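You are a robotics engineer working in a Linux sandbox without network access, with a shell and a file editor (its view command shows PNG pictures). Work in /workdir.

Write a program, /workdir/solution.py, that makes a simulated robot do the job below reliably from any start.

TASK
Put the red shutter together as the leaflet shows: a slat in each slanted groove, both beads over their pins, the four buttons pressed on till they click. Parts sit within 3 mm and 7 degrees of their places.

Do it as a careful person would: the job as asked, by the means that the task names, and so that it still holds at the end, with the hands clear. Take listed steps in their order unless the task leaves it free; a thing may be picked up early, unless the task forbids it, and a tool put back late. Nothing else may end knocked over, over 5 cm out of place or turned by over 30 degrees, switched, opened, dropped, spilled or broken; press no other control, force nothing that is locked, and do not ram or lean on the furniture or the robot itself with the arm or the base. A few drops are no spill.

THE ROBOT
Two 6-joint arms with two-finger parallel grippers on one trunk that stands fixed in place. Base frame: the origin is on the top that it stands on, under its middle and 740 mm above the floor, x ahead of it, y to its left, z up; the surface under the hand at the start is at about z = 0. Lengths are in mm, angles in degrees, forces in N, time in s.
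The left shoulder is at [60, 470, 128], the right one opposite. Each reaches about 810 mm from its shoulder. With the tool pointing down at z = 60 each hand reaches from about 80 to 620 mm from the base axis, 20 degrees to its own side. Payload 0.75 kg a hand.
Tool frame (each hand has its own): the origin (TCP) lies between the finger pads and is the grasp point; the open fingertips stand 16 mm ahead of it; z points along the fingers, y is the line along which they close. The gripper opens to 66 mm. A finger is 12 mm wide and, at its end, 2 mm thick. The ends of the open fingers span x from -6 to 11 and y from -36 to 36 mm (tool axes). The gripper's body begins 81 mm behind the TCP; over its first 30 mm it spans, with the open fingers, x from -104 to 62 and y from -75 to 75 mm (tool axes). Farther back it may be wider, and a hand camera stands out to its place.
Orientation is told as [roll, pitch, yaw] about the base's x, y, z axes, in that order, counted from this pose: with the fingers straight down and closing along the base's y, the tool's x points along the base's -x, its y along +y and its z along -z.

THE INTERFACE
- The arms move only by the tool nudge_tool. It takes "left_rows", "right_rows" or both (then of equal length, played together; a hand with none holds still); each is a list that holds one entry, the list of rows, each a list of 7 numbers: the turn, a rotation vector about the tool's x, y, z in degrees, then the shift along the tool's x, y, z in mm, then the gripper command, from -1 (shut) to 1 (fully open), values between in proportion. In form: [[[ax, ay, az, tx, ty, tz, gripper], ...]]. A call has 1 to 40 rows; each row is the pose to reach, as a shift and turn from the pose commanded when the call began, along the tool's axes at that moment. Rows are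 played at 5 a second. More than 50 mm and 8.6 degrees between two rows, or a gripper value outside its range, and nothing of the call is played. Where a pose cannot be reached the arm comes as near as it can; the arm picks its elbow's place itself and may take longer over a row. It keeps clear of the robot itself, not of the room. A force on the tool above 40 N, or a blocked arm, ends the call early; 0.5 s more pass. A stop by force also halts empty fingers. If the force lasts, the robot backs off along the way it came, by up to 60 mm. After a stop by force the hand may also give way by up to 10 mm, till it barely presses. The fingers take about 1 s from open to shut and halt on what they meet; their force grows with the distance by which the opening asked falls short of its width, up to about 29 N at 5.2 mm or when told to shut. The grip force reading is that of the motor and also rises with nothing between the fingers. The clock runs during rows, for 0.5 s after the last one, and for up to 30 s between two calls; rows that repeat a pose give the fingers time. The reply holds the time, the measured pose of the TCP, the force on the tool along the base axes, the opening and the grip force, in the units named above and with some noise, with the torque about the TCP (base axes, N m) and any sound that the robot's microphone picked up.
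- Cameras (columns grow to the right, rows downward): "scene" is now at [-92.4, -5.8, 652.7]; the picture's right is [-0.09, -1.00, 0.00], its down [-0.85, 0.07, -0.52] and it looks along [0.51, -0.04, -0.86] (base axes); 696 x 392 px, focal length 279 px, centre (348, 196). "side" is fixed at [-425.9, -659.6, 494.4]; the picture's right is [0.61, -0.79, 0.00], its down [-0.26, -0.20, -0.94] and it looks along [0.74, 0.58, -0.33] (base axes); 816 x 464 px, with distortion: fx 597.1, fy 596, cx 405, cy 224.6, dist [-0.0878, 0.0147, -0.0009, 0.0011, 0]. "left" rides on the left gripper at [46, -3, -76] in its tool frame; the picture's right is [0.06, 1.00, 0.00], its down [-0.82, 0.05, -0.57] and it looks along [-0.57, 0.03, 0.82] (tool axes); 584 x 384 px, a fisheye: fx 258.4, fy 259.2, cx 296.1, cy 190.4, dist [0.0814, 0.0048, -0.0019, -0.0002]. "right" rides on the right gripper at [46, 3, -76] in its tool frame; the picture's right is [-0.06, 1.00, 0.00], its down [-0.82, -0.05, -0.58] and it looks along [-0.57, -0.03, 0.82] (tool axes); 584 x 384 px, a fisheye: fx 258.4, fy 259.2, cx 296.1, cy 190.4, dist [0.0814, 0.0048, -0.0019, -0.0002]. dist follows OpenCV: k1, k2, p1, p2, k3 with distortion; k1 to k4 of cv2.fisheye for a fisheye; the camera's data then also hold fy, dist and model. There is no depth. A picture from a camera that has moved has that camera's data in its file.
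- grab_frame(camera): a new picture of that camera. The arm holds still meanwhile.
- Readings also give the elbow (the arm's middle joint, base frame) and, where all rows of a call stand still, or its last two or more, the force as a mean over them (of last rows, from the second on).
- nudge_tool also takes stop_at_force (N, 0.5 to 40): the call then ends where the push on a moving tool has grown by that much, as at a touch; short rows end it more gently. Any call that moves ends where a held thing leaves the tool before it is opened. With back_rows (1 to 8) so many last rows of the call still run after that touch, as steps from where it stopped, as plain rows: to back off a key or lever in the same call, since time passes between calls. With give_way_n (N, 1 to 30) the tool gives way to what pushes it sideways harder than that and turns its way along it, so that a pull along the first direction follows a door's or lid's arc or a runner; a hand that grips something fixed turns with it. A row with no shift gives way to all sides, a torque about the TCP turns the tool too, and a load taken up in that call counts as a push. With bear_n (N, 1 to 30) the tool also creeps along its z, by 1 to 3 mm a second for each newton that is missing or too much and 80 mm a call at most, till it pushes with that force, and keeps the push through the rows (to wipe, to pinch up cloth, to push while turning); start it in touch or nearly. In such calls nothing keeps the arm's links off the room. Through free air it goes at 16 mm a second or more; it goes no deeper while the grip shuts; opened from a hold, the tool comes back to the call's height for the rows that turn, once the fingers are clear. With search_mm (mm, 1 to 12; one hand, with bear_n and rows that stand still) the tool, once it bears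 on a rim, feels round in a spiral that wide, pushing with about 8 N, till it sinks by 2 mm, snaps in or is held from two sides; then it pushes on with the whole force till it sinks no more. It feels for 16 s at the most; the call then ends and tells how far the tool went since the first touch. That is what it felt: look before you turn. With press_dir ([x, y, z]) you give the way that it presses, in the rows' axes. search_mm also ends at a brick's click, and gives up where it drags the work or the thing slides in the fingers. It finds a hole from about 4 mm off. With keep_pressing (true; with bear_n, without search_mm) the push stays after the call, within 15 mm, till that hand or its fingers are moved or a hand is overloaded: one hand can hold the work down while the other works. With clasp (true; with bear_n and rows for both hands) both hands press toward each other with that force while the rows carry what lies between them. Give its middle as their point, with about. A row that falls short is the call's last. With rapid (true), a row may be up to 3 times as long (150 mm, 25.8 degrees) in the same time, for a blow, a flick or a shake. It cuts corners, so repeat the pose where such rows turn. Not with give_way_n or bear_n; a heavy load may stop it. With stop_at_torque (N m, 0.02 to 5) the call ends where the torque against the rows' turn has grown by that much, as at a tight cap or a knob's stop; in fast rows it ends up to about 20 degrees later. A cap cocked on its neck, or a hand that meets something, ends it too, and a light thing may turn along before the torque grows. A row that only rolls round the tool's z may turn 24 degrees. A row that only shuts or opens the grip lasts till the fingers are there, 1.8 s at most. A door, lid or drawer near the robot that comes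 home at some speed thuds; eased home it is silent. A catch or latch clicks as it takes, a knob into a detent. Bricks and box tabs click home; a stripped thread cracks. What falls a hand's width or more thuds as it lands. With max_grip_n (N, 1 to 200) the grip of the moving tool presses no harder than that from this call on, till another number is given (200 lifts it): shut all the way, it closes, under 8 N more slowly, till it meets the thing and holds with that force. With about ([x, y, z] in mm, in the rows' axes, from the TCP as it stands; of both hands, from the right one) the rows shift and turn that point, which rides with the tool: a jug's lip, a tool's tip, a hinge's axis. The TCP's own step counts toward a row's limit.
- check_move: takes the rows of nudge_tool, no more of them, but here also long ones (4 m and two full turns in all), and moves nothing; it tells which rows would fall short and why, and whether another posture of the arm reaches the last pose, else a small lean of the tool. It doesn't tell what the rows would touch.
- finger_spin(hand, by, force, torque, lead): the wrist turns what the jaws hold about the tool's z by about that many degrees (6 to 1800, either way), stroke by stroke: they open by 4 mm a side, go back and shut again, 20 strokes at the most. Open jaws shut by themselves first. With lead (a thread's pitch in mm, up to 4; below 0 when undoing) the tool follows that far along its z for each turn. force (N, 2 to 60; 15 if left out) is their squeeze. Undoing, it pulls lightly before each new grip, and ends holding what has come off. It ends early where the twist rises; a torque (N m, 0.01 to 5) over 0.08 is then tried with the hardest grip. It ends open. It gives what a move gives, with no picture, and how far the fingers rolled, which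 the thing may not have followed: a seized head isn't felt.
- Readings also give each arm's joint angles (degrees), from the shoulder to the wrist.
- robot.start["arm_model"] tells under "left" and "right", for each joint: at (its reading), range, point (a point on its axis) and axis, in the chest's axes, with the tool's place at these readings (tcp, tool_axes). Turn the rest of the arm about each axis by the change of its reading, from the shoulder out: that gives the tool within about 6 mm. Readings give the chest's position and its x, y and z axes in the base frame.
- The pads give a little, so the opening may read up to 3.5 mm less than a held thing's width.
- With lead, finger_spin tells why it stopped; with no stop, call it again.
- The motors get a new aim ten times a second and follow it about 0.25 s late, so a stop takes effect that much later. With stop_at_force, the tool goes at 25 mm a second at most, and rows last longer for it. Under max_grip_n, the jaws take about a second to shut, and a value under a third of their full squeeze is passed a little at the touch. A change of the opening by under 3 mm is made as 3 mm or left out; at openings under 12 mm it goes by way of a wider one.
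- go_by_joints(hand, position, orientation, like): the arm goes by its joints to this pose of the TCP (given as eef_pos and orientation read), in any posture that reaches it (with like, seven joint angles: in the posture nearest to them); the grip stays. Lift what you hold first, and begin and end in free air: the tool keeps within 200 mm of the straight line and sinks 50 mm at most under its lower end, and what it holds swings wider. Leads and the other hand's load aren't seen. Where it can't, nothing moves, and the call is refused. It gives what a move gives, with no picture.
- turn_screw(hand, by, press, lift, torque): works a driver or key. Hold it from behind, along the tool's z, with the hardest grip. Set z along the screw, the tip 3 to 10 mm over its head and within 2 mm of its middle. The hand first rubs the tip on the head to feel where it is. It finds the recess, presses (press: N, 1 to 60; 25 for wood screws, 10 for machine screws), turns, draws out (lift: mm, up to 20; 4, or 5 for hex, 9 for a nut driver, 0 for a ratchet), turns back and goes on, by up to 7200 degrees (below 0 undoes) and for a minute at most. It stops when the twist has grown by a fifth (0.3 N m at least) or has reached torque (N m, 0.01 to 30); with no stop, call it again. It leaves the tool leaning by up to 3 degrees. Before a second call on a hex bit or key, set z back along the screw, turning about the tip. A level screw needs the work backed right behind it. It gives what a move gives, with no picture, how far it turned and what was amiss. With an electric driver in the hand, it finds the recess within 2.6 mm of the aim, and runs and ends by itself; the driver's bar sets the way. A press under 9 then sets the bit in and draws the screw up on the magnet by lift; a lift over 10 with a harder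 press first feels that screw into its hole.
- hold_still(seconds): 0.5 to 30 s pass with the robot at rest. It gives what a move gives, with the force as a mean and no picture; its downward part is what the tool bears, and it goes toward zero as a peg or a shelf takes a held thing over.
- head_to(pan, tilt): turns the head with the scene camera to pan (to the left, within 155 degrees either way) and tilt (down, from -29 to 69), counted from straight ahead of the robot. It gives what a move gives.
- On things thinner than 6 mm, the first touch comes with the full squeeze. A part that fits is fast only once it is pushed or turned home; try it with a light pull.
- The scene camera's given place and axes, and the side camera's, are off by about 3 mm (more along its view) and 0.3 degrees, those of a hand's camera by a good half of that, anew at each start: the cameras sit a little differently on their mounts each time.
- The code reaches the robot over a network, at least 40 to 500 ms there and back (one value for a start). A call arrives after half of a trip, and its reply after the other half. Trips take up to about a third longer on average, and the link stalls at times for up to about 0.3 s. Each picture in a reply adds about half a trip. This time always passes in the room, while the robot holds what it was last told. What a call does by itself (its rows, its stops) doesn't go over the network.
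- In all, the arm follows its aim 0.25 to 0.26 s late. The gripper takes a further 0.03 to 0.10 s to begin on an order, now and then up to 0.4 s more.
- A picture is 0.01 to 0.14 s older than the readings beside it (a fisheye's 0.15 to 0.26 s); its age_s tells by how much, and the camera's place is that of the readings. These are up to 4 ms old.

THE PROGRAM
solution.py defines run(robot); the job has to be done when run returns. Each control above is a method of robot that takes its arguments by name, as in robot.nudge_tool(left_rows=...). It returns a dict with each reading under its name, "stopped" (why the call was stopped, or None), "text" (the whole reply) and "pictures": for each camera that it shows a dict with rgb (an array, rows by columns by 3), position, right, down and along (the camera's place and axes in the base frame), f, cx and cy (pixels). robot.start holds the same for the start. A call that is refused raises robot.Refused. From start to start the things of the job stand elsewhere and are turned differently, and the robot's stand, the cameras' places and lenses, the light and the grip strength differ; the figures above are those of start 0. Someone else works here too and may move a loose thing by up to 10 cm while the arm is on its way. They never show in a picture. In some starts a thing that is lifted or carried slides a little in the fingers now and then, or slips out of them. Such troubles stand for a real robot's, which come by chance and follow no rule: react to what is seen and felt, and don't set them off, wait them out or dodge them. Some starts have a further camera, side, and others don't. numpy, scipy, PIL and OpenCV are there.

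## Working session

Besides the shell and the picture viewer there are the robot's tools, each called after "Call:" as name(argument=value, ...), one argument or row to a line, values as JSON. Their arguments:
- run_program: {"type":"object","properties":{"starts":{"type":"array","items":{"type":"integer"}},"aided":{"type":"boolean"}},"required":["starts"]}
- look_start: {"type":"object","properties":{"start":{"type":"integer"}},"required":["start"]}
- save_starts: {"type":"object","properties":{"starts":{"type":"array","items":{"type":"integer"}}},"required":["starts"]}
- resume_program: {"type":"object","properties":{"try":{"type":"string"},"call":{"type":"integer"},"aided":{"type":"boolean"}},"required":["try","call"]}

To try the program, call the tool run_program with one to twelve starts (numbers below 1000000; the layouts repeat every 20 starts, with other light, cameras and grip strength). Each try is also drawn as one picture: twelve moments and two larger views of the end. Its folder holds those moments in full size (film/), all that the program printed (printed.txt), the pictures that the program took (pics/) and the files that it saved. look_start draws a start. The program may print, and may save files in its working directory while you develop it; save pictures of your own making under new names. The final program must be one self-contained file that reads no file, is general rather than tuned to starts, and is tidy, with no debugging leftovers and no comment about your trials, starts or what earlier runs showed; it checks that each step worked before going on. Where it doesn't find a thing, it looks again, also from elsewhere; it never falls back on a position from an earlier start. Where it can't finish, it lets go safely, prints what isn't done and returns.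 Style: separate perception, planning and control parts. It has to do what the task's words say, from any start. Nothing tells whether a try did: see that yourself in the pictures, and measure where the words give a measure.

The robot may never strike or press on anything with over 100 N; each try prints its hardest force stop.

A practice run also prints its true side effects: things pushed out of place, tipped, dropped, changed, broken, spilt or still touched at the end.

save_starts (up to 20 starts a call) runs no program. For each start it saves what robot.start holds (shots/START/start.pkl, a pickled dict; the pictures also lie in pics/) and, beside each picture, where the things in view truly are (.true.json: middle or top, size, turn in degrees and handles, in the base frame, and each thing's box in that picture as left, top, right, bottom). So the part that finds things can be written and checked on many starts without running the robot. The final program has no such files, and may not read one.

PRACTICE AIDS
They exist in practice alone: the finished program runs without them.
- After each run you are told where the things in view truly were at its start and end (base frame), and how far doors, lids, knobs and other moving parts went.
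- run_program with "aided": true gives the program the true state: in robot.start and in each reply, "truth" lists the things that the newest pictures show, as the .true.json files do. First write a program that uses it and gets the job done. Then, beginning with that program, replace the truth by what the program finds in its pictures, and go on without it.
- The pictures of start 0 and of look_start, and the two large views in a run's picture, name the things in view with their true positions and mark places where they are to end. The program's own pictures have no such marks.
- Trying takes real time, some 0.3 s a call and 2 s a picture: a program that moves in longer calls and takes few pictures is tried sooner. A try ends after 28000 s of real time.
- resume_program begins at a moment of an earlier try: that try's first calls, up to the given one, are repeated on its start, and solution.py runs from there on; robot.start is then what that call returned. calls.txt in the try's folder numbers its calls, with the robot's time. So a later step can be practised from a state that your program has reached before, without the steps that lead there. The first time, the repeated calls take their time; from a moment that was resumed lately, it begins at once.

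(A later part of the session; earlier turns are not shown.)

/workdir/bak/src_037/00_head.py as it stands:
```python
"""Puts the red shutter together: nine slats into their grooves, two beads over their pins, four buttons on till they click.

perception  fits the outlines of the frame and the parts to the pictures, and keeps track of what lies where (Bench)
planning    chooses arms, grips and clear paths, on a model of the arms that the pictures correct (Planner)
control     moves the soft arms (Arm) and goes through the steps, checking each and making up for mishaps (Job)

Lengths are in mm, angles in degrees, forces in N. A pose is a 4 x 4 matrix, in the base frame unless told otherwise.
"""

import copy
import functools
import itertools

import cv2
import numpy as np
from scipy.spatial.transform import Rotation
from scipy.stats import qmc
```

```bash
cd /workdir; cat src/d_y_bench.py
```

```text
CONVINCING, LIKELY = 0.8, 0.7           # shares of a shape's edges that a picture bears out

# How far a part may be from a guess, in shifts and turns; the likeliest case comes first.
LYING = {"slat": ([12, 5, 0.4, 0.5, 0.2, 2], [8, 5, 4, 6, 3, 2]),
         "flat slat": ([8, 6, 0.3, 0.3, 0.2, 3], [8, 8, 8, 12, 6, 3]),
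         "bead": ([5, 5, 0.4, 0.5, 0.2, 2], [6, 6, 5, 8, 2, 2]),
         "button": ([6, 6, 0.1, 0.1, 0.1, 0.1],)}
CARRIED = ([3, 1.5, 3, 0.2, 0.5, 0.5], [4, 1.5, 5, 0.2, 4, 0.5])
HELD = {"slat": ([2.5, 1.5, 0.3, 0.2, 0.5, 0.5], [2.5, 1.5, 0.5, 0.2, 2.5, 0.5], CARRIED[1]),
        "bead": ([3, 1.5, 3, 0.2, 2.5, 0.5],),
        "button": ([2, 1, 0.2, 0.1, 0.5, 0.1],)}
OFFERED = ([2, 2, 2, 0.5, 0.5, 0.5], [4, 4, 4, 1, 3, 3], [10, 3, 8, 1, 5, 2])
SEATED = {"slat": ([1, 1, 4, 1, 1, 0.3], [1.5, 1, 12, 2, 4, 0.3]),
          "bead": ([1, 1, 4, 1, 1, 0.3],),
          "button": ([1, 1, 4, 1, 1, 0.3],)}

TOPS = {"slat": [COMB_FLOOR + SLAT[2]], "flat slat": [7, 28, 50], "bead": [REST_TOP + BEAD[2]], "button": [BUTTON[2]]}


def is_likely(fit):
    return fit.fair > LIKELY and fit.count >= 15


def fit_in(view, shape, place, spread, reaches, blockers=(), pivot=None, tries=0):
    """Fits a shape from a guess in the base frame, and from other starts round it till one is convincing.

    The spread counts along the axes of the pivot, or else of the guess."""
    back = inv(view.place)
    pivot, blockers = back @ (place if pivot is None else pivot), [block.moved(back) for block in blockers]
    best = fit_shape(view, shape, back @ place, spread, reaches, pivot, blockers)
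    along = np.outer([1, -1, 2, -2, 3, -3, 4, -4], np.eye(6)[0])
    around = (2 * qmc.Halton(6, scramble=False).random(tries + 1)[1:] - 1) * np.linspace(1.5, 4, tries)[:, None]
    for step in np.vstack([along, around]) * spread if tries else []:
        if is_likely(best) and best.share >= CONVINCING:
            break
        start = pivot @ pose(step[:3], step[3:]) @ inv(pivot) @ back @ place
        fit = fit_shape(view, shape, start, spread, reaches, pivot, blockers)
        best = max(best, fit, key=lambda fit: (is_likely(fit), fit.share * min(fit.count, 30)))
    best.place = view.place @ best.seen
    return best


def best_along(view, shape, fit, step, spread, blockers=(), pivot=None):
    """For a shape that looks much the same a step or two along: the fit that matches most."""
    fits = [fit_in(view, shape, fit.place @ pose(step * count), spread, (6, 4, 3, 2), blockers, pivot)
            for count in (0, -1, 1, -2, 2)]
    return max(fits, key=lambda fit: fit.count)


def fit_part(view, shapes, guesses, spreads, blockers=(), pivot=None):
    """The best likely fit of one of a part's shapes, or None. A later guess or spread has to do clearly better."""
    best = None
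    for spread, place in itertools.product(spreads, guesses):
        least = best.fair + 0.1 if best else LIKELY
        fits = [fit_in(view, shape, place, spread, (14, 10, 7, 5, 3, 2), blockers, pivot, 24)
                for shape in shapes if least < 1]
        better = [fit for fit in fits if is_likely(fit) and fit.fair > least]
        best = max(better, key=lambda fit: fit.share, default=best)
    return best


class Part:
    """A part: its form, where it was last seen, the seat that it is meant for, and whether it is in."""

    def __init__(self, form, place):
        self.form, self.kind, self.place, self.seat, self.seated = form, kind_of(form), place, None, False

    def block(self):
        return Box(self.place, SIZES[self.form])


class Bench:
    """What is known of the things on the table, and how pictures keep that up to date."""

    def __init__(self, view, arms):
        self.arms, self.parts, self.stands = arms, [], []
        self.feet, self.post = robot_feet([arm.chain for arm in arms]), rod(Z * 90, view.place[:3, 3], 50)
        self.frame = self.leaflet = self.calibration = None

    def find_frame(self, view):
        score, rough = spot_frame(view)
        if score < 0.5:
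            return False
        fit = fit_in(view, FRAME_SHAPE, rough, [6, 6, 3, 0.4, 0.4, 2], (5, 3, 2))
        if fit.share < 0.5:
            return False
        self.frame = pose((*fit.place[:2, 3], 0), (0, 0, heading(fit.place)))
        self.leaflet = spot_leaflet(view, self.frame)
        self.calibration = Calibration(self.arms, self.frame)
        return True

    def resting(self, without=()):
        return [p for p in self.parts if p not in without and all(p is not arm.part for arm in self.arms)]

    def loose(self, kind):
        return [p for p in self.resting() if p.kind == kind and not p.seated]

    def free_seats(self, kind):
        return [seat for seat in SEATS[kind] if not any(p.seated and p.seat is seat for p in self.parts)]

    def forget(self, part, near):
        """Gives up what is known of a part, and of loose ones like it that may have been moved with it."""
        close = [p for p in self.loose(part.kind) if norm(p.place[:2, 3] - near[:2]) < 150]
        self.parts = [p for p in self.parts if p is not part and p not in close]

    def lacking(self, kind):
        return COUNTS[kind] - sum(part.kind == kind for part in self.parts)

    def frame_blocks(self, grown=0.0):
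        return [block.moved(self.frame).grown(grown) for block in FRAME_BLOCKS]

    def obstacles(self, without=()):
        fixed = self.feet + [self.post, self.leaflet] + [block.moved(self.frame) for block in PINS + JIG + FRAME_BLOCKS]
        return fixed + self.stands + [p.block() for p in self.resting(without)]

    def blockers(self, arm, view, without=None):
        """What may hide an edge from this hand's camera."""
        out = [p.block().grown(0.8) for p in self.resting([without])]
        if arm.part and arm.part is not without:
            out.append(Box(view.tool @ arm.held, SIZES[arm.part.form]).grown(2))
        return out

    def see_frame(self, arm, view):
        """The frame's pose as this picture has it, or else as it is known; the calibration learns from it."""
        if not self.free_seats("bead"):
            return self.frame
        blockers = self.blockers(arm, view)
        if self.calibration.count(arm) < 4:
            wide = [5, 5, 5, 3, 3, 3]
            fit = fit_in(view, FRAME_SHAPE, self.frame, wide, (30, 22, 15, 10, 6, 4, 3, 2), blockers, view.place, 20)
            fit = best_along(view, FRAME_SHAPE, fit, Y * (MOUTHS[1] - MOUTHS[0]), wide, blockers, view.place)
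        else:
            narrow = [1.5, 1.5, 1.5, 0.4, 0.4, 0.4]
            fit = fit_in(view, FRAME_SHAPE, self.frame, narrow, (8, 5, 3, 2), blockers, view.place, 12)
        if fit.share < LIKELY or fit.count < 60:
            return self.frame
        self.calibration.learn_frame(arm, view.joints, fit)
        arm.locate(view)
        self.frame = self.calibration.frame()
        return view.place @ fit.seen

    def see_loose(self, arm, view, part):
        """Finds a part near where it was last seen: lying as such parts mostly do, or else as it seemed to lie."""
        half = SIZES[part.form][2] / 2
        usual = pose((*apply(part.place, Z * half)[:2], TOPS[part.form][0] - half), (0, 0, heading(part.place)))
        guesses = [usual, part.place] if norm(gap(usual, part.place)) > 1 else [part.place]
        blockers = self.blockers(arm, view, part) + self.frame_blocks()
        fit = fit_part(view, SHAPES[part.form], guesses, LYING[part.form], blockers)
        if fit:
            part.place = fit.place
        return bool(fit)

    def see_held(self, arm, view, spreads=None):
        """Finds how the part sits in the fingers."""
        kind = arm.part.kind
        fit = fit_part(view, [HELD_SHAPES[kind]], [view.tool @ arm.held], spreads or HELD[kind], pivot=view.tool)
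        if fit:
            if kind == "bead":
                fit = best_along(view, BEAD_SHAPE, fit, X * 3, HELD[kind][0], pivot=view.tool)
            if kind == "slat":
                self.calibration.learn_grip(arm, fit.seen)
            arm.held = arm.chain.mount @ fit.seen
        return bool(fit)

    @staticmethod
    def see_offered(view, place):
        """The pose of a slat that the other hand holds out at about this place."""
        view.finger_line = np.inf
        fit = fit_part(view, [HELD_SLAT_SHAPE], [place], OFFERED)
        return fit.place if fit else place

    def see_seated(self, arm, view, part):
        """How high the part stands in the seat that it should be in, or None."""
        target = self.see_frame(arm, view) @ part.seat
        blockers = self.blockers(arm, view, part) + self.frame_blocks(-1)[2:]
        fit = fit_part(view, SEATED_SHAPES[part.kind], [target], SEATED[part.kind], blockers)
        return fit and max(apply(inv(target) @ fit.place, X * end * SIZES[part.kind] / 2)[2] for end in (1, -1))

    def spot(self, view, form, middle, side, step):
        """Rough poses, best first, of what looks like a loose part of this form in a square of the table."""
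        (length, width, height), ignored, found = SIZES[form], [self.leaflet] + self.feet, []
        if form == "flat slat":
            ignored += [p.block().grown(2) for p in self.resting()]
        else:
            ignored.append(Box.between((-104, -204, 0), (104, 204, PIN_TOP)).moved(self.frame))
        for top in TOPS[form]:
            if form == "button":
                slats = [p.block().grown(5) for p in self.loose("slat")]
                plan = Plan(view, middle, side, top - 6, step, ignored + slats)
                found += [(score, lifted(place, 6)) for score, place in plan.dots(whiteness(plan.rgb), 0.15)]
            else:
                plan = Plan(view, middle, side, top, step, ignored)
                found += plan.bars(red(plan.rgb), length, width, 11, 0.6) if form == "bead" else \
                    plan.bars(whiteness(plan.rgb), length, width, 5, 0.22)
        return [Part(form, lifted(place, -height / 2)) for _, place in sorted(found, key=lambda item: -item[0])]

    def is_new(self, part):
        middle = part.place[:3, 3]
        return self.leaflet.distance(middle) > 30 and all(
            p.block().distance(middle) > (8 if p.form == part.form else 1) for p in self.resting())

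    def hints(self, view, form):
        """What the scene camera takes for loose parts of this form."""
        fit = fit_in(view, FRAME_SHAPE, self.frame, [4, 4, 4, 0.4, 0.4, 0.4], (5, 3, 2),
                     [p.block() for p in self.resting() if p.seated], view.place)
        if fit.share > 0.5:
            view.place = self.frame @ inv(fit.seen)
        found = self.spot(view, form, (250, 0), 1200, 3 if form == "bead" else 2)
        return [part for part in found if -150 < part.place[0, 3] < 700 and abs(part.place[1, 3]) < 590]

    def find(self, arm, view, form, near):
        """Adds the parts of this form that a hand's picture shows near a place, with what they stand on."""
        for part in self.spot(view, form, near, 640 if form == "bead" else 460, 1.5)[:10]:
            if self.lacking(part.kind) and self.is_new(part) and self.see_loose(arm, view, part) and self.is_new(part):
                self.parts.append(part)
                if form in STANDS and abs(part.place[2, 3] + SIZES[form][2] / 2 - TOPS[form][0]) < 3:
                    self.stands += [block.moved(part.place) for block in STANDS[form]]
```

```bash
cd /workdir; cat src/h_job.py
```

```text
class Fitting:
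    """How a kind of part is lowered into its seat.

    ends: the points of it that go in first; within: how well they have to be lined up, and above: how high over the
    seat; stages: the heights that it is lowered to, each with the height that its ends have to get below there;
    tries: how often one grip is tried; aim: a shift along the part; aside: how far from the seat it is looked at,
    toward the frame's middle and toward the shoulder; stands: its height over the seat where it can be stood there."""

    def __init__(self, ends, within, above, stages, tries, aim, aside, stands=None):
        self.ends, self.within, self.above, self.stages = np.array(ends, float), within, above, stages
        self.tries, self.aim, self.aside, self.stands = tries, aim, np.array([*aside, 0.0]), stands

    def offsets(self, place, part):
        return apply(inv(place) @ part, self.ends) - self.ends


FITTINGS = {
    "slat": Fitting(ends=[(79, 0, -18), (-79, 0, -18)], within=(0.5, 1.2, 2), above=47, stages=[(31, 35.5), (18, 24)],
                    tries=3, aim=-0.3, aside=(0, 16.5), stands=41.8),
    "bead": Fitting(ends=[(130, 0, 0), (-130, 0, 0)], within=(0.7, 0.7, 2), above=25, stages=[(13, 17.5), (2, 10)],
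                    tries=3, aim=-0.5, aside=(50, 0)),
    "button": Fitting(ends=[(0, 0, -8)], within=(0.45, 0.45, 2), above=14, stages=[(1.5, 6)],
                      tries=1, aim=-0.5, aside=(0, 31), stands=0)}
TRIES = [(0, 0, 0), (0, 0, 0), (-1, 0, 0), (0, -0.7, 0), (1, 0, 0), (-1, 0.7, 0)]       # shifts of the aim, try by try
PRESSES = [(0, 0, 0), (0.2, 0, 0), (-0.2, 0, 0), (0, 0.2, 0), (0, -0.2, 0), (0, 0, 0)]      # sideways shares of a push
PROUD = {"slat": 3.5, "bead": 14}       # a part that is seen higher than this over its seat has stuck on its way
COAXES = [(0.3, 6), (0, 9), (0.3, 7), (0, 9)]       # sideways share and force of the pushes on a button that sticks
VANTAGES = [(-50, 130, 190, 0, 0, -30), (-70, 90, 130, -25, 0, 0), (-80, 140, 140, 0, -25, -80),
            (-20, 170, 130, 10, 20, 10), (-130, 110, 140, -15, -20, -20)]       # the left hand's, in the frame's axes
SETBACKS, STEPS = 25, 120           # so many at the most before the job is given up


class Job:
    """The steps of the leaflet."""

    def __init__(self, robot):
        self.link = Link(robot)
        self.arms = [Arm(self.link, side) for side in ("left", "right")]
        self.bench = Bench(View(robot.start["pictures"]["scene"]), self.arms)
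        self.planner = Planner(self.bench)
        self.misses = 0             # how often the part in hand has missed its seat
        self.tries = 0              # how often it has been tried in its present grip, or checked since it was let go
        self.trail = None           # where a part was lost that has not been looked for yet
        self.unchecked = None       # the arm, the part and the tool's pose of a release that has not been checked yet
        self.doubts = []            # parts that could not be brought home

    # ---- moves

    def travel(self, arm, path, **options):
        done = arm.follow(path, **options)
        self.check_grip(arm)
        return done

    def go(self, arm, target):
        """Takes an arm to a pose or a posture, round whatever is in the way."""
        goal = arm.chain.posture(target) if np.shape(target) == (4, 4) else target
        if goal is None:
            raise Blocked("a pose is out of reach")
        if np.abs(arm.joints() - goal).max() < 1:
            return
        if not arm.aim_known:
            arm.renew_aim()
        if not self.travel(arm, self.planner.space(arm).route(arm.joints(), goal, [self.planner.rest(arm)])):
            raise Blocked("an arm was stopped on its way")

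    def straight(self, arm, *targets, pace=10.0, **options):
        path, space = [arm.joints()], self.planner.space(arm)
        for target in targets:
            leg = space.line(path[-1], target)
            if leg is None:
                raise Blocked("a pose is out of reach")
            path += leg[1:]
        return self.travel(arm, path, pace=pace, **options)

    def park(self, arm):
        self.go(arm, self.planner.rest(arm))

    def touch_down(self, arm, place, held, deepest):
        """Lowers the hand as if to bring a part in this grip to this place, or so much deeper, till it is held up.

        The steps are the finer the stiffer the arm is there. Gives the height at which it was held up, or None."""
        step = np.clip((norm((place[:3, 3] - arm.chain.shoulder)[:2]) / 180) ** 2, 1.5, 4.5)
        for depth in np.arange(deepest, 2 * step - 9.5, -step)[::-1]:
            self.straight(arm, lifted(place, -depth) @ inv(held), pace=4, free=False)
            height = ((arm.place() @ held)[2, 3] - place[2, 3]) / place[2, 2]
            if height + depth > 0.9 * step:
                return height
        return None

    # ---- getting ready, and finding things

    def gaze(self, pan, tilt):
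        self.link.call("head_to", pan=pan, tilt=tilt)

    def prepare(self):
        view, gazes = View(self.link.robot.start["pictures"]["scene"]), [(0, 62), (20, 52), (-20, 52), (0, 45)]
        while not self.bench.find_frame(view):
            if not gazes:
                raise GiveUp("the frame is not to be seen")
            self.gaze(*gazes.pop(0))
            view = self.link.picture("scene")
        self.gaze(0, 62)
        for arm in self.arms:
            self.park(arm)
        self.bench.find_frame(self.link.picture("scene"))
        for arm in self.arms:
            self.calibrate(arm)
            self.park(arm)
        self.survey(SEATS)

    def calibrate(self, arm):
        """Looks at the frame from several vantages, which tells how the arm stands against its readings."""
        side = np.sign(arm.chain.shoulder[1])
        for x, y, z, roll, pitch, yaw in VANTAGES:
            tool = self.bench.frame @ tool_pose((x, side * y, z), (side * roll, pitch, side * yaw))
            if self.planner.space(arm).allows(tool, 25) is not None:
                self.go(arm, tool)
                self.bench.see_frame(arm, arm.look())

    def survey(self, forms):
        """Looks for the parts that are not accounted for: with the scene camera, then closely with a hand's."""
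        for arm in self.arms:
            self.park(arm)
        scene = self.link.picture("scene")
        for form in forms:
            kind, visited = kind_of(form), []
            for hint in self.bench.hints(scene, form) if self.bench.lacking(kind) else []:
                point = hint.place[:3, 3]
                if not self.bench.lacking(kind) or len(visited) > COUNTS[kind] // 2 + 4:
                    break
                if self.bench.is_new(hint) and all(norm(point - p) > 50 for p in visited):
                    visited.append(point)
                    self.look_for([form], point, hint.place[:3, 0 if kind == "bead" else 1])

    def look_for(self, forms, point, across=Y):
        try:
            arm, posture = self.planner.viewpoint(point, across)
            self.park(self.planner.other(arm))
            arm.opening = WIDE
            self.go(arm, posture)
        except Blocked:
            return
        view = arm.look()
        for form in forms:
            self.bench.find(arm, view, form, point)

    def search(self, kind):
        """Looks where a part was lost, then over the whole table from afar, then patch by patch."""
        trail, self.trail = self.trail, None
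        if trail is not None:
            self.look_for(FORMS[kind], trail * [1, 1, 0])
        if self.bench.lacking(kind):
            self.survey(FORMS[kind])
        for x, y in itertools.product((60, 260, 460), range(-450, 451, 180)):
            if not self.bench.loose(kind):
                self.look_for(FORMS[kind], np.array([x, y, 0.0]))
        if not self.bench.loose(kind):
            raise GiveUp(f"a {kind} is not to be found")

    def lose(self, part, near, why):
        self.bench.forget(part, near)
        self.trail = near
        raise Blocked(f"a {part.kind} {why}")

    # ---- taking a part

    def check_grip(self, arm):
        if arm.part and not arm.holds(arm.part.form):
            part, arm.part = arm.part, None
            self.lose(part, (arm.place() @ arm.held)[:3, 3], "is not in the fingers")

    def take(self, part, seat, way):
        arm, held = way.arm, hold(part.form, way.lean)
        self.park(self.planner.other(arm))
        part.place, part.seat = part.place @ way.spin, seat
        arm.opening = OPENINGS[part.form]
        self.planner.failed.append(part.place @ inv(held))
        for _ in range(4):
            before = part.place
            self.go(arm, backed(before @ inv(held)))
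            if not self.bench.see_loose(arm, arm.look(), part):
                self.lose(part, before[:3, 3], "is not where it was")
            if norm(gap(before, part.place)[:3]) < 8:
                break
        tool = self.planner.failed[-1] = part.place @ inv(held)
        self.straight(arm, backed(tool, 26))
        height = self.touch_down(arm, part.place, held, 0)
        if height is not None and height < 7:       # the fingertips are on the table
            part.place = lifted(part.place, height + 2)
            self.straight(arm, part.place @ inv(held), free=False)
        arm.grip(0)
        gripped = inv(arm.place()) @ part.place
        if norm(gripped[:3, 3] - held[:3, 3]) > 8 or not arm.holds(part.form):
            self.release(arm, OPENINGS[part.form], -LOOK_FROM * tool[:3, 2])
            self.lose(part, part.place[:3, 3], "was not gripped")
        self.planner.failed.pop()
        arm.part, arm.held, self.tries = part, from_axes(held[:3, :3], gripped[:3, 3] * [1, 0, 1]), 0
        self.straight(arm, backed(arm.place(), LOOK_FROM))

    def release(self, arm, opening, away):
        """Opens the fingers and draws them back by this shift."""
        arm.part = None
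        arm.grip(opening)
        self.straight(arm, shifted(arm.place(), away))

    def pass_slat(self, giver):
        taker, part, held = self.planner.other(giver), giver.part, hold("slat", 0)
        place, turn = self.planner.meeting(giver)
        self.go(giver, place @ inv(giver.held))
        place = giver.place() @ giver.held @ turn
        taker.opening = 40
        self.go(taker, backed(place @ inv(held)))
        self.straight(taker, self.bench.see_offered(taker.look(), place) @ inv(held))
        taker.grip(0)
        if not taker.holds("slat"):
            self.release(taker, 40, -LOOK_FROM * taker.place()[:3, 2])
            raise Blocked("the other hand missed the slat")
        part.form, taker.part, taker.held, self.tries = "slat", part, held, 0
        self.release(giver, giver.width() + 26, -LOOK_FROM * giver.place()[:3, 2])
        self.park(giver)

    def set_down(self, arm, seat=None):
        part = arm.part
        part.place = self.planner.free_spot(arm, seat)
        self.hover(arm, part.place)
        self.stand(arm, part.place)
        self.straight(arm, part.place @ inv(arm.held), free=False)
        self.release(arm, OPENINGS[part.form], Z * LOOK_FROM)

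    def let_go(self, arm):
        """Lowers the held part onto whatever is under it and opens the fingers."""
        opening, height = OPENINGS[arm.part.form], (arm.place() @ arm.held)[2, 3]
        self.straight(arm, shifted(arm.place(), -Z * height), free=False, stop_at_force=15)
        self.release(arm, opening, Z * LOOK_FROM)

    def hover(self, arm, place):
        """Brings the held part over this place. Tells whether it is fit to be stood there; a slat is looked at."""
        self.go(arm, lifted(place, 25) @ inv(arm.held))
        return arm.part.form != "slat" or self.bench.see_held(arm, arm.look(), CARRIED)

    def stand(self, arm, place):
        """Lowers the held part till it stands firmly at this place, which levels it and tells how high it is held."""
        height = self.touch_down(arm, place, arm.held, 14.5)
        if height is not None:
            arm.held = lifted(arm.held, -height)

    # ---- putting a part in its place

    def deliver(self, arm):
        """Puts the held part in its seat, or gets it into another grip."""
        self.check_grip(arm)
        part = arm.part
        self.park(self.planner.other(arm))
        self.tries += 1
        spent = self.tries > FITTINGS[part.kind].tries
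        way = not spent and self.planner.delivery(arm)
        if not way and part.kind == "slat" and not (spent and self.misses > 3):
            self.pass_slat(arm)
        elif not way:
            self.set_down(arm, part.seat)
        elif self.insert(arm, part.seat @ way.spin):
            part.place, part.seated = self.bench.frame @ part.seat, True
            self.unchecked, self.tries = (arm, part, arm.place()), 0
            self.release(arm, RELEASES[part.kind], part.place[:3, 2] * 45)
        else:
            self.misses += 1
            raise Blocked(f"a {part.kind} missed its seat")

    def sight(self, arm, seat, fitting):
        """Beside the seat, makes out how the part is held and how the frame lies; gives the seat's pose so seen."""
        beside = self.bench.frame @ pose(fitting.aside * np.sign([-seat[0, 3], arm.chain.shoulder[1], 0])) @ seat
        if fitting.stands is None:
            self.go(arm, lifted(beside, fitting.above + 9) @ inv(arm.held))
        elif self.hover(arm, lifted(beside, fitting.stands)):
            self.stand(arm, lifted(beside, fitting.stands))
            self.straight(arm, lifted(beside, fitting.above + 9) @ inv(arm.held), free=False)
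        else:
            self.tries, self.misses = fitting.tries, self.misses + 2
            raise Blocked(f"a {arm.part.kind} is not seen to sit well in the fingers")
        view = arm.look()
        frame = self.bench.see_frame(arm, view)
        self.bench.see_held(arm, view)
        return frame @ seat

    def line_up(self, arm, place, fitting):
        self.straight(arm, lifted(place, 8) @ inv(arm.held), place @ inv(arm.held))
        for _ in range(4):
            if (np.abs(fitting.offsets(place, arm.place() @ arm.held)) < fitting.within).all():
                return
            self.straight(arm, place @ inv(arm.held))

    @staticmethod
    def coax(arm, place):
        """Bears on a button while it sticks on the point of its pin: now toward its seat, now straight down."""
        for share, force in COAXES:
            middle = (arm.place() @ arm.held)[:3, 3]
            way = place[:3, 3] - middle
            if way[2] > -4.5 or not arm.push(middle, force * (share * unit(way * [1, 1, 0]) - Z)):
                return

    def insert(self, arm, seat):
        """Lowers the held part into its seat, or takes it up again if it misses. Tells whether it went in."""
        fitting, self.link.clicked = FITTINGS[arm.part.kind], False
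        place = self.sight(arm, seat, fitting) @ pose(X * fitting.aim + TRIES[self.misses % len(TRIES)])
        self.line_up(arm, lifted(place, fitting.above), fitting)
        for height, limit in fitting.stages:
            self.straight(arm, lifted(place, height) @ inv(arm.held), pace=4, free=False)
            if arm.part.kind == "button":
                self.coax(arm, place)
            unseen = not self.bench.see_held(arm, arm.look()) and arm.part.kind == "slat"
            heights = fitting.offsets(place, arm.place() @ arm.held)[:, 2]
            if unseen or heights.max() > limit:
                self.straight(arm, shifted(arm.place(), place[:3, 2] * (fitting.above + 9 - heights.min())), free=False)
                return False
        self.misses = 0
        return True

    def press(self, arm, part, tool, forces):
        """Presses on a part's top with the shut fingertips, turned as in that pose, ever harder till it clicks."""
        up, height = part.place[:3, 2], SIZES[part.kind][2]
        tip = apply(tool, (2 - np.clip(40 * tool[:3, 0] @ up, -5, 5), 0, 16))
        top = part.place[:3, 3] + up * height / 2
        arm.grip(0)
        self.straight(arm, shifted(tool, top - tip + up * height), shifted(tool, top - tip + up * 5))
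        self.straight(arm, shifted(tool, top - tip), pace=3, free=False)
        touch, aside = apply(inv(arm.place()), top), PRESSES[(self.tries - 1) % len(PRESSES)]
        for force in forces:
            slid = norm(np.cross(apply(arm.place(), touch) - top, up))
            if self.link.clicked or slid > 4 or not arm.push(top, force * (aside - up)):
                break
        self.straight(arm, shifted(arm.place(), up * 40), free=False)

    def inspect(self, arm, part, tool):
        """How high a part stands in its seat, as seen from over where it was let go; or None."""
        for height in (45, 90, 25):
            if arm.chain.posture(shifted(tool, part.place[:3, 2] * height)) is not None:
                self.go(arm, shifted(tool, part.place[:3, 2] * height))
                arm.grip(WIDE)
                off = self.bench.see_seated(arm, arm.look(), part)
                if off is not None:
                    return off
        return None

    def settle(self, arm, part, tool):
        """Sees that a part which was let go is in its seat, and presses it home if need be."""
        self.tries += 1
        if self.tries > len(PRESSES):
            self.doubts.append(part)
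        elif part.kind in PROUD:
            height = self.inspect(arm, part, tool)
            if height is None and self.tries > 1:
                self.doubts.append(part)
            elif height is None or height > PROUD[part.kind]:
                self.press(arm, part, tool, (5, 10))
                raise Blocked(f"a {part.kind} had to be pushed home")
        elif not self.link.clicked:
            self.press(arm, part, tool, (7, 12, 17, 22, 26, 29))
            if not self.link.clicked and self.inspect(arm, part, tool) is None and self.tries > 1:
                self.unchecked = None
                self.lose(part, part.place[:3, 3], "is not on its pin")
            if not self.link.clicked:
                raise Blocked("a button did not click")
        self.unchecked = None

    # ---- the whole job

    def advance(self, kind):
        holder = next((arm for arm in self.arms if arm.part), None)
        if holder:
            self.deliver(holder)
        elif self.unchecked:
            self.settle(*self.unchecked)
        elif self.trail is not None or not self.bench.loose(kind):
            self.search(kind)
        else:
            seats, part = self.bench.free_seats(kind), self.bench.loose(kind)[0]
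            choice = self.planner.choose(kind, seats[:1] if kind == "slat" else seats)
            if choice is None:
                self.lose(part, part.place[:3, 3], "is out of reach")
            self.take(*choice)

    def assemble(self):
        self.prepare()
        setbacks = 0
        for _ in range(STEPS):
            kinds = [kind for kind in SEATS if self.bench.free_seats(kind)]
            if not kinds and not self.unchecked:
                return
            try:
                self.advance(kinds[0] if kinds else None)
            except Blocked as setback:
                print(f"Setback: {setback}.")
                setbacks += 1
                if setbacks > SETBACKS:
                    break
        raise GiveUp("too much went wrong")

    def withdraw(self):
        """Sets down what is held and takes the hands clear."""
        for step, arm in itertools.product((self.set_down, self.park, self.let_go, self.park), self.arms):
            try:
                if arm.part or step == self.park:
                    step(arm)
            except Blocked as trouble:
                print(f"The {arm.side} arm could not withdraw: {trouble}.")

    def report(self):
        for kind in SEATS:
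            if self.bench.free_seats(kind):
                print(f"Not done: {len(self.bench.free_seats(kind))} of {COUNTS[kind]} {kind}s are not in place.")
        for part in self.doubts + ([self.unchecked[1]] if self.unchecked else []):
            print(f"Not done: a {part.kind} is not known to be home.")


def run(robot):
    job = Job(robot)
    try:
        job.assemble()
    except (Blocked, GiveUp) as trouble:
        print(f"Giving up: {trouble}.")
    job.withdraw()
    job.report()
```

```bash
cd /workdir; cat src/00_head.py src/a_geometry.py src/b_parts.py src/c_vision.py src/d_shapes.py
```

```text
"""Puts the red shutter together: nine slats in their grooves, two beads over their pins, four buttons clicked on.

perception  fits the outlines of the frame and the parts to the pictures, and keeps track of what lies where (Bench)
planning    chooses arms, grips and clear paths, on a model of the arms that the pictures correct (Planner)
control     moves the soft arms (Arm) and goes through the steps, checking each and making up for mishaps (Job)

Lengths are in mm, angles in degrees, forces in N. A pose is a 4 x 4 matrix, in the base frame unless told otherwise.
"""

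import copy
import functools
import itertools

import cv2
import numpy as np
from scipy.spatial.transform import Rotation
from scipy.stats import qmc


# ============================== geometry ==============================

X, Y, Z = np.eye(3)
DOWN = np.diag([-1.0, 1.0, -1.0])       # tool axes with the fingers straight down


def pose(position=(0, 0, 0), turn=(0, 0, 0)):
    """4 x 4 transform from a shift and a rotation vector in degrees."""
    out = np.eye(4)
    out[:3, :3] = cv2.Rodrigues(np.radians(np.asarray(turn, float)))[0]
    out[:3, 3] = position
    return out


def turned(vector):
    return pose(turn=vector)


def from_axes(rotation, position):
    out = np.eye(4)
    u, _, v = np.linalg.svd(np.asarray(rotation, float))
    out[:3, :3], out[:3, 3] = u @ v, position
    return out


def tool_pose(position, angles=(0, 0, 0)):
    """Tool pose from a position and [roll, pitch, yaw] as the robot tells them."""
    return from_axes(Rotation.from_euler("xyz", angles, degrees=True).as_matrix() @ DOWN, position)


def inv(t):
    out = np.eye(4)
    out[:3, :3] = t[:3, :3].T
    out[:3, 3] = -t[:3, :3].T @ t[:3, 3]
    return out


def apply(t, points):
    return np.asarray(points, float) @ t[:3, :3].T + t[:3, 3]


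def turn_of(t):
    return Rotation.from_matrix(t[:3, :3]).as_rotvec(degrees=True)


def gap(a, b):
    """Shift and turn that lead from pose a to pose b, along the axes that both are given in."""
    return np.r_[b[:3, 3] - a[:3, 3], turn_of(b @ inv(a))]


def nudged(t, step):
    """Pose t after the shift and turn that gap() tells."""
    out = turned(step[3:]) @ t
    out[:3, 3] = t[:3, 3] + step[:3]
    return out


def steps_between(a, b, most_shift, most_turn):
    """Evenly spaced poses that lead from a to b, the last of them b."""
    way = gap(a, b)
    count = int(np.ceil(max(norm(way[:3]) / most_shift, norm(way[3:]) / most_turn, 1e-6)))
    return [nudged(a, way * i / count) for i in range(1, count + 1)]


def shifted(t, shift):
    return pose(shift) @ t


def lifted(place, by):
    return place @ pose((0, 0, by))


def unit(v):
    v = np.asarray(v, float)
    return v / np.maximum(np.linalg.norm(v, axis=-1, keepdims=True), 1e-9)


def norm(v):
    return float(np.linalg.norm(v))


def heading(t):
    return float(np.degrees(np.arctan2(t[1, 0], t[0, 0])))


def box_distance(local, half):
    over = np.abs(local) - half
    return np.linalg.norm(np.maximum(over, 0), axis=-1) + np.minimum(over.max(-1), 0)


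class Box:
    """A block: the pose of its middle and its size."""

    def __init__(self, place, size):
        self.place, self.half = place, np.asarray(size, float) / 2

    @staticmethod
    def between(low, high):
        low, high = np.minimum(low, high), np.maximum(low, high)
        return Box(pose((low + high) / 2), high - low)

    def moved(self, t):
        return Box(t @ self.place, 2 * self.half)

    def grown(self, by):
        return Box(self.place, 2 * (self.half + by))

    def distance(self, points):
        return box_distance(apply(inv(self.place), points), self.half)

    def surface(self, spacing):
        steps = [np.linspace(-1, 1, 1 + int(np.ceil(2 * h / spacing))) for h in self.half]
        grid = np.stack(np.meshgrid(*steps), -1).reshape(-1, 3)
        return apply(self.place, grid[np.abs(grid).max(1) == 1] * self.half)

    def hides(self, points, eye):
        """Whether the block lies between each point and the eye."""
        back = inv(self.place)
        start = apply(back, points)
        way = apply(back, eye) - start
        way = np.where(np.abs(way) < 1e-9, 1e-9, way)
        a, b = (-self.half - start) / way, (self.half - start) / way
        enter, leave = np.minimum(a, b).max(-1), np.maximum(a, b).min(-1)
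        return (enter < leave) & (leave > 0) & (enter < 1)


# ============================== the kit ==============================
# Frame axes: origin on the table under its middle, y along it and away from the heart, z up.
# A part's axes: origin in its middle, x along it, z up as it is to be taken.

FRAME_TOP, FRAME_FOOT = 51.0, 9.0
SLANT = 30.0
MOUTHS = -119.4 + 33.0 * np.arange(9)
SLAT = np.array([158.0, 7.0, 36.0])
BEAD = np.array([350.0, 27.0, 9.0])
BUTTON = np.array([18.0, 18.0, 16.0])
STILE, PIN_SPAN, PIN_TOP = 86.5, 130.0, 70.0
COMB_FLOOR, REST_TOP = 6.0, 12.0
GROOVE_DEPTH = 21.8                     # down the slant, from a groove's mouth to the middle of its slat

SIZES = {"slat": SLAT, "flat slat": SLAT[[0, 2, 1]], "bead": BEAD, "button": BUTTON}
FORMS = {"slat": ("slat", "flat slat"), "bead": ("bead",), "button": ("button",)}       # how a kind of part may lie
COUNTS = {"slat": 9, "bead": 2, "button": 4}

GROOVES = [pose((0, y, FRAME_TOP), (SLANT, 0, 0)) @ pose((0, 0, -GROOVE_DEPTH)) for y in MOUTHS]
BEAD_SEATS = [pose((s * STILE, 0, FRAME_TOP + BEAD[2] / 2), (0, 0, 90)) for s in (1, -1)]
BUTTON_SEATS = [pose((s * STILE, t * PIN_SPAN, FRAME_TOP + BEAD[2] + BUTTON[2] / 2)) for s in (1, -1) for t in (-1, 1)]

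SEATS = {"slat": GROOVES, "bead": BEAD_SEATS, "button": BUTTON_SEATS}

FRAME_BLOCKS = [Box.between((70 * s, -200, FRAME_FOOT), (100 * s, 200, FRAME_TOP)) for s in (1, -1)] + [
    Box.between((-70, -200, FRAME_FOOT), (70, -135.5, FRAME_TOP)),
    Box.between((-70, 180.4, FRAME_FOOT), (70, 200, FRAME_TOP))]
PINS = [Box(pose((*seat[:2, 3], (FRAME_TOP + PIN_TOP) / 2)), (6, 6, PIN_TOP - FRAME_TOP)) for seat in BUTTON_SEATS]
JIG = [block for s in (1, -1) for block in (Box.between((-113, 166 * s, 0), (113, 200 * s, 27)),
                                            Box.between((-32, 200 * s, 0), (32, 213 * s, 27)))]
STANDS = {"slat": [Box.between((-60, -22, -24), (60, 22, -18))]     # what a part waits on, in its own axes
          + [Box.between((43 * s, -22, -24), (60 * s, 22, -5)) for s in (1, -1)],
          "bead": [Box.between((-94, -28, -16.5), (94, 28, -4.5))]}
LEAFLET = Box(pose((193, 0, 135), (0, 29, 0)), (6, 414, 310))       # it stands somewhere along y


def kind_of(form):
    return form.split()[-1]


# ============================== perception ==============================

GAMMA = 1.5
BLOOM = 0.4                 # by about so many pixels blur makes a thing look larger or smaller all round
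VITAL = 0.55                # so much of a vital edge has to show
BRIGHTNESS = 150            # a darker picture is brightened to this


class View:
    """A picture with its camera's lens and the place that the robot gives for it."""

    def __init__(self, picture):
        self.rgb = cv2.GaussianBlur(np.asarray(picture["rgb"], np.float32) ** GAMMA, (0, 0), 0.6) ** (1 / GAMMA)
        self.size = np.array(self.rgb.shape[1::-1])
        self.rgb *= np.clip(BRIGHTNESS / (np.percentile(self.rgb.max(-1), 80) + 1), 1, 2.5)
        self.focal = np.array([picture["f"], picture.get("fy", picture["f"])], float)
        self.centre = np.array([picture["cx"], picture["cy"]], float) - 0.5
        self.fisheye = picture.get("model") == "fisheye"
        self.k = np.r_[picture.get("dist", []), np.zeros(4)][:4]
        axes = np.array([picture["right"], picture["down"], picture["along"]], float).T
        self.place = from_axes(axes, picture["position"])
        self.finger_line = 0.3 * self.size[1] * self.fisheye        # below this row, what is black is a finger

    def bend(self, t):
        t2, k = t * t, self.k
        return 1 + t2 * (k[0] + t2 * (k[1] + t2 * (k[2] + t2 * k[3])))

    def pixels(self, points):
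        """Where points, given in the camera's axes, show."""
        if self.fisheye:
            off = np.hypot(points[..., 0], points[..., 1]) + 1e-9
            angle = np.minimum(np.arctan2(off, points[..., 2]), 1.6)
            scale = angle * self.bend(angle) / off
        else:
            scale = 1 / np.maximum(points[..., 2], 1e-3)
        return points[..., :2] * scale[..., None] * self.focal + self.centre

    def shows(self, pixels, margin=4):
        inside = ((pixels > margin) & (pixels < self.size - 1 - margin)).all(-1)
        if self.fisheye:
            inside &= np.linalg.norm(pixels - self.centre, axis=-1) < 0.5 * self.size[0] - margin
        return inside

    def colours(self, pixels):
        flat = pixels.reshape(-1, pixels.shape[-2], 2).astype(np.float32)
        out = cv2.remap(self.rgb, flat, None, cv2.INTER_LINEAR, borderMode=cv2.BORDER_REPLICATE)
        return out.reshape(pixels.shape[:-1] + (3,))


def ramp(value, low, high):
    return np.clip((value - low) / (high - low), 0, 1)


def red(c):
    return ramp((c[..., 0] - 2 * c[..., 1] + c[..., 2]) / (c[..., 0] + 40), 0.08, 0.2) * ramp(c[..., 0], 35, 55) \
        * ramp(c[..., 0] - c[..., 2], 15, 35)


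def green(c):
    return ramp((2 * c[..., 1] - c[..., 0] - c[..., 2]) / (c[..., 1] + 30), 0.07, 0.14) \
        * ramp(c[..., 1] - c[..., 0], 0, 8)


def pale(c):
    top = c.max(-1)
    return (1 - ramp((top - c.min(-1)) / (top + 10), 0.3, 0.42)) * ramp(top, 70, 100) * (1 - green(c))


def black(c):
    tint = np.maximum(1.6 * (c[..., 0] - c[..., 1]), 4 * (c[..., 1] - np.maximum(c[..., 0], c[..., 2])))
    return 1 - ramp(np.maximum(c.max(-1), tint + 15), 55, 75)


def edge(a, b, first, second, smooth=False, least=4):
    """Sample points along a straight edge, each with its direction and the normals of its two faces."""
    a, b = np.asarray(a, float), np.asarray(b, float)
    trim = min(1.5 / norm(b - a), 0.3)
    return [(a + t * (b - a), unit(b - a), unit(first), unit(second), np.full(3, smooth))
            for t in np.linspace(trim, 1 - trim, max(least, int(norm(b - a) / 4)))]


def rim(middle, radius, count, first, second, smooth=False):
    """Sample points round a level circle between two faces, whose normals rise by these angles from outward."""
    outs = [np.array([np.cos(a), np.sin(a), 0]) for a in np.arange(count) * 2 * np.pi / count]
    normal = lambda out, rise: out * np.cos(np.radians(rise)) + Z * np.sin(np.radians(rise))
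    return [(middle + radius * out, np.cross(Z, out), normal(out, first), normal(out, second), np.full(3, smooth))
            for out in outs]


class Shape:
    """A solid's edges, its paint, and the blocks of it that may hide an edge.

    vital: groups of edges; if one of each group shows, the others may fade into a background of the same paint."""

    def __init__(self, edges, paint, solids=(), vital=()):
        self.points, self.along, self.first, self.second, smooth = np.concatenate(edges).transpose(1, 0, 2)
        self.edge = np.repeat(np.arange(len(edges)), [len(samples) for samples in edges])
        self.smooth, self.paint, self.solids, self.vital = smooth[:, 0] > 0, paint, list(solids), vital

    def visible(self, view, seen, blockers):
        """Edge points in view, for the pose `seen` in the camera's axes: index, pixel, outward normal, crease."""
        eye = inv(seen)[:3, 3]
        sight = unit(eye - self.points)
        one, two = (sight * self.first).sum(1), (sight * self.second).sum(1)
        pixels = view.pixels(apply(seen, self.points))
        keep = np.where(self.smooth, one * two < 0, np.maximum(one, two) > 0.1) & view.shows(pixels)
        lifted = self.points + 0.3 * (self.first + self.second)
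        for box in self.solids + [b.moved(inv(seen)) for b in blockers]:
            keep[keep] = ~box.hides(lifted[keep], eye)
        index = np.flatnonzero(keep)
        own = np.where(((one > 0.1) | (one > two))[index, None], self.first[index], self.second[index])
        other = self.first[index] + self.second[index] - own
        inward = own * (own * other).sum(1, keepdims=True) - other
        tangent = unit(view.pixels(apply(seen, self.points[index] + 0.2 * self.along[index])) - pixels[index])
        normal = tangent[:, ::-1] * [1, -1]
        side = view.pixels(apply(seen, self.points[index] + 0.2 * inward)) - pixels[index]
        normal *= -np.sign((side * normal).sum(1, keepdims=True))
        return index, pixels[index], normal, np.minimum(one, two)[index] > 0


def find_edges(view, pixels, normals, crease, paint, reach):
    """Searches along each normal for where the paint ends: offset in pixels, found, hidden by a finger, faded."""
    steps = np.arange(-reach - 2.5, reach + 2.6, 0.5)
    strip = view.colours(pixels[:, None] + normals[:, None] * steps[:, None])
    inner = (strip[:, 0:-10] + strip[:, 1:-9] + strip[:, 2:-8]) / 3
    outer = (strip[:, 8:-2] + strip[:, 9:-1] + strip[:, 10:]) / 3
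    change = inner - outer
    light = strip ** GAMMA
    slope = ((light[:, 4:-6] - light[:, 6:-4]) * unit(change)).sum(-1)
    offsets, by_fingers = steps[5:-5], pixels[:, 1] > view.finger_line
    score = np.minimum(np.linalg.norm(change, axis=-1), 90) * paint(inner) * (1 - black(outer) * by_fingers[:, None])
    score *= np.where(crease[:, None], change.sum(-1) > 0, 1)
    if reach > 6:
        score *= np.where(crease[:, None], 1, 1 - 0.6 * paint(outer))
    score *= 1 - 0.5 * (offsets / reach) ** 2
    peak = (slope[:, 1:-1] >= slope[:, :-2]) & (slope[:, 1:-1] > slope[:, 2:])
    best = (score[:, 1:-1] * peak).argmax(1) + 1
    row = np.arange(len(best))
    before, at, after = slope[row, best - 1], slope[row, best], slope[row, best + 1]
    fine = 0.25 * (before - after) / np.minimum(before - 2 * at + after, -1e-6)
    found = (score[row, best] > 16) & peak[row, best - 1]
    middle = len(offsets) // 2
    hidden = np.maximum(black(inner[:, middle]), black(outer[:, middle])) * by_fingers > 0.5
    faded = paint(inner[:, middle]) * paint(outer[:, middle]) > 0.5
    return offsets[best] + np.clip(fine, -0.3, 0.3), found, hidden, faded


class Fit:
    """A pose in the camera's axes, with how well the picture bears it out.

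    count: the edge points that match; share: their share; fair: their share of those that have not faded."""

    def __init__(self, seen, covariance, count=0, share=0.0, fair=0.0):
        self.seen, self.covariance, self.count, self.share, self.fair = seen, covariance, count, share, fair


def borne_out(shape, matched, tested):
    """The share of the tested points that match: edge by edge, and in all, with long edges held to a few votes."""
    hits, tests = (np.bincount(shape.edge[points], minlength=shape.edge[-1] + 1) for points in (matched, tested))
    shares, votes = hits / np.maximum(tests, 1), np.minimum(tests, 6)
    return shares, votes @ shares / max(votes.sum(), 1)


def fit_shape(view, shape, seen, spread, reaches=(8, 5, 3, 2), pivot=None, blockers=()):
    """Moves the shape from the pose `seen` till its edges lie on the picture's.

    spread holds the uncertainty of that pose: three shifts and three turns in the axes `pivot`."""
    pivot = np.eye(4) if pivot is None else pivot
    local, state, weight = inv(pivot) @ seen, np.zeros(7), 1 / np.r_[spread, BLOOM] ** 2
    placed = lambda s: pivot @ pose(s[:3], s[3:6]) @ local
    for reach in reaches:
        index, pixels, normals, crease = shape.visible(view, placed(state), blockers)
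        if len(index) < 6:
            return Fit(seen, np.diag(spread) ** 2)
        offsets, found, hidden, faded = find_edges(view, pixels, normals, crease, shape.paint, reach)
        points, normals = shape.points[index[found]], normals[found]
        marks = pixels[found] + normals * offsets[found, None]
        misfit = lambda s: ((view.pixels(apply(placed(s), points)) - marks) * normals).sum(1) + s[6]
        for scale in (reach / 2, reach / 4, reach / 5):
            errors = misfit(state)
            slopes = np.stack([(misfit(state + 0.01 * d) - errors) / 0.01 for d in np.eye(7)], 1)
            trust = 1 / (1 + (errors / scale) ** 2) ** 2 / (0.5 * reach) ** 2
            information = slopes.T @ (slopes * trust[:, None]) + np.diag(weight)
            state = state - np.linalg.solve(information, slopes.T @ (errors * trust) + weight * state)
    matched = index[found][np.abs(misfit(state)) < 0.8]
    shares, share = borne_out(shape, matched, index[found | ~hidden])
    fair = borne_out(shape, matched, index[found | ~hidden & ~faded])[1] if shape.vital else share
    fair *= all(shares[group].max() > VITAL for group in shape.vital)
    return Fit(placed(state), np.linalg.inv(information)[:6, :6], len(matched), share, fair)


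def frame_shape():
    top, foot, edges = FRAME_TOP, FRAME_FOOT, []
    outer, inner, deep, first, last = 99.65, 70.27, 80.18, -135.5, 180.4
    for s in (1, -1):
        edges += [((outer * s, -200, top), (outer * s, 200, top), Z, s * X),
                  ((outer * s, -165, foot), (outer * s, 165, foot), -Z, s * X),
                  ((-outer, 199.7 * s, top), (outer, 199.7 * s, top), Z, s * Y),
                  ((inner * s, first, foot), (inner * s, 160, foot), -Z, -s * X)]
        corners = np.r_[first, np.c_[MOUTHS - 6.5, MOUTHS + 6.5].ravel(), last]
        edges += [((inner * s, a, top), (inner * s, b, top), Z, -s * X) for a, b in corners.reshape(-1, 2)]
        for y in MOUTHS:
            edges += [((inner * s, y - 6.5, top), (deep * s, y - 6.5, top), Z, Y + Z),
                      ((inner * s, y + 6.5, top), (deep * s, y + 6.5, top), Z, -Y),
                      ((deep * s, y - 6.5, top), (deep * s, y + 6.5, top), Z, -s * X)]
    edges += [((-inner, first, top), (inner, first, top), Z, Y), ((-inner, last, top), (inner, last, top), Z, -Y),
              ((-inner, first, foot), (inner, first, foot), -Z, Y)]
    return Shape([edge(*e) for e in edges], red, FRAME_BLOCKS)


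def top_edges(size):
    half = np.asarray(size) / 2
    return [edge((Z + out - along) * half, (Z + out + along) * half, Z, out)
            for out, along in ((X, Y), (-X, Y), (Y, X), (-Y, X))]


def end_edges(size):
    """The upper and lower edge of each end, of which those count that bound it in a picture."""
    half = np.asarray(size) / 2
    return [edge((end + face - Y) * half, (end + face + Y) * half, face, end, True, 12)
            for end in (X, -X) for face in (Z, -Z)]


def foot_edges(size):
    """The middle part of each lower long edge, of which those count that bound a side in a picture."""
    half = np.asarray(size) * [0.22, 0.5, 0.5]
    return [edge((side - Z - X) * half, (side - Z + X) * half, side, -Z, True) for side in (Y, -Y)]


FRAME_SHAPE = frame_shape()
SLAT_SHAPE = Shape(top_edges(SLAT) + foot_edges(SLAT), pale, vital=([0, 1], [2, 4], [3, 5]))
SEATED_SLAT_SHAPE = Shape(top_edges(SLAT), pale, vital=([0], [1], [2, 3]))
FLAT_SHAPE = Shape(top_edges(SIZES["flat slat"]), pale, vital=([0], [1], [2], [3]))
HELD_SLAT_SHAPE = Shape(top_edges(SLAT)[2:] + end_edges(SLAT), pale, vital=([0], [1], [4, 5]))
BEAD_EDGES = top_edges(BEAD - [0.5, 0.5, 0]) + [rim(X * s * PIN_SPAN + Z * 4.5, 3.6, 32, 90, 180) for s in (1, -1)]
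BEAD_SHAPE = Shape(BEAD_EDGES, red)
SEATED_BEAD_SHAPE = Shape(BEAD_EDGES, red, [pin.moved(inv(BEAD_SEATS[0])) for pin in PINS[:2]])
CAP_SHAPE = Shape([rim(Z * 6.3, 8.0, 36, 80, 9)], pale)
BUTTON_SHAPE = Shape([rim(Z * 6.3, 8.0, 48, 80, 12, True) + rim(Z * 2.5, 8.8, 48, 12, 0, True),
                      rim(-Z * 8, 8.5, 48, 0, -90, True)], pale)
SHAPES = {"slat": [SLAT_SHAPE], "flat slat": [FLAT_SHAPE], "bead": [BEAD_SHAPE], "button": [BUTTON_SHAPE, CAP_SHAPE]}
SEATED_SHAPES = {"slat": [SEATED_SLAT_SHAPE], "bead": [SEATED_BEAD_SHAPE], "button": SHAPES["button"]}
HELD_SHAPES = {"slat": HELD_SLAT_SHAPE, "bead": BEAD_SHAPE, "button": BUTTON_SHAPE}
```

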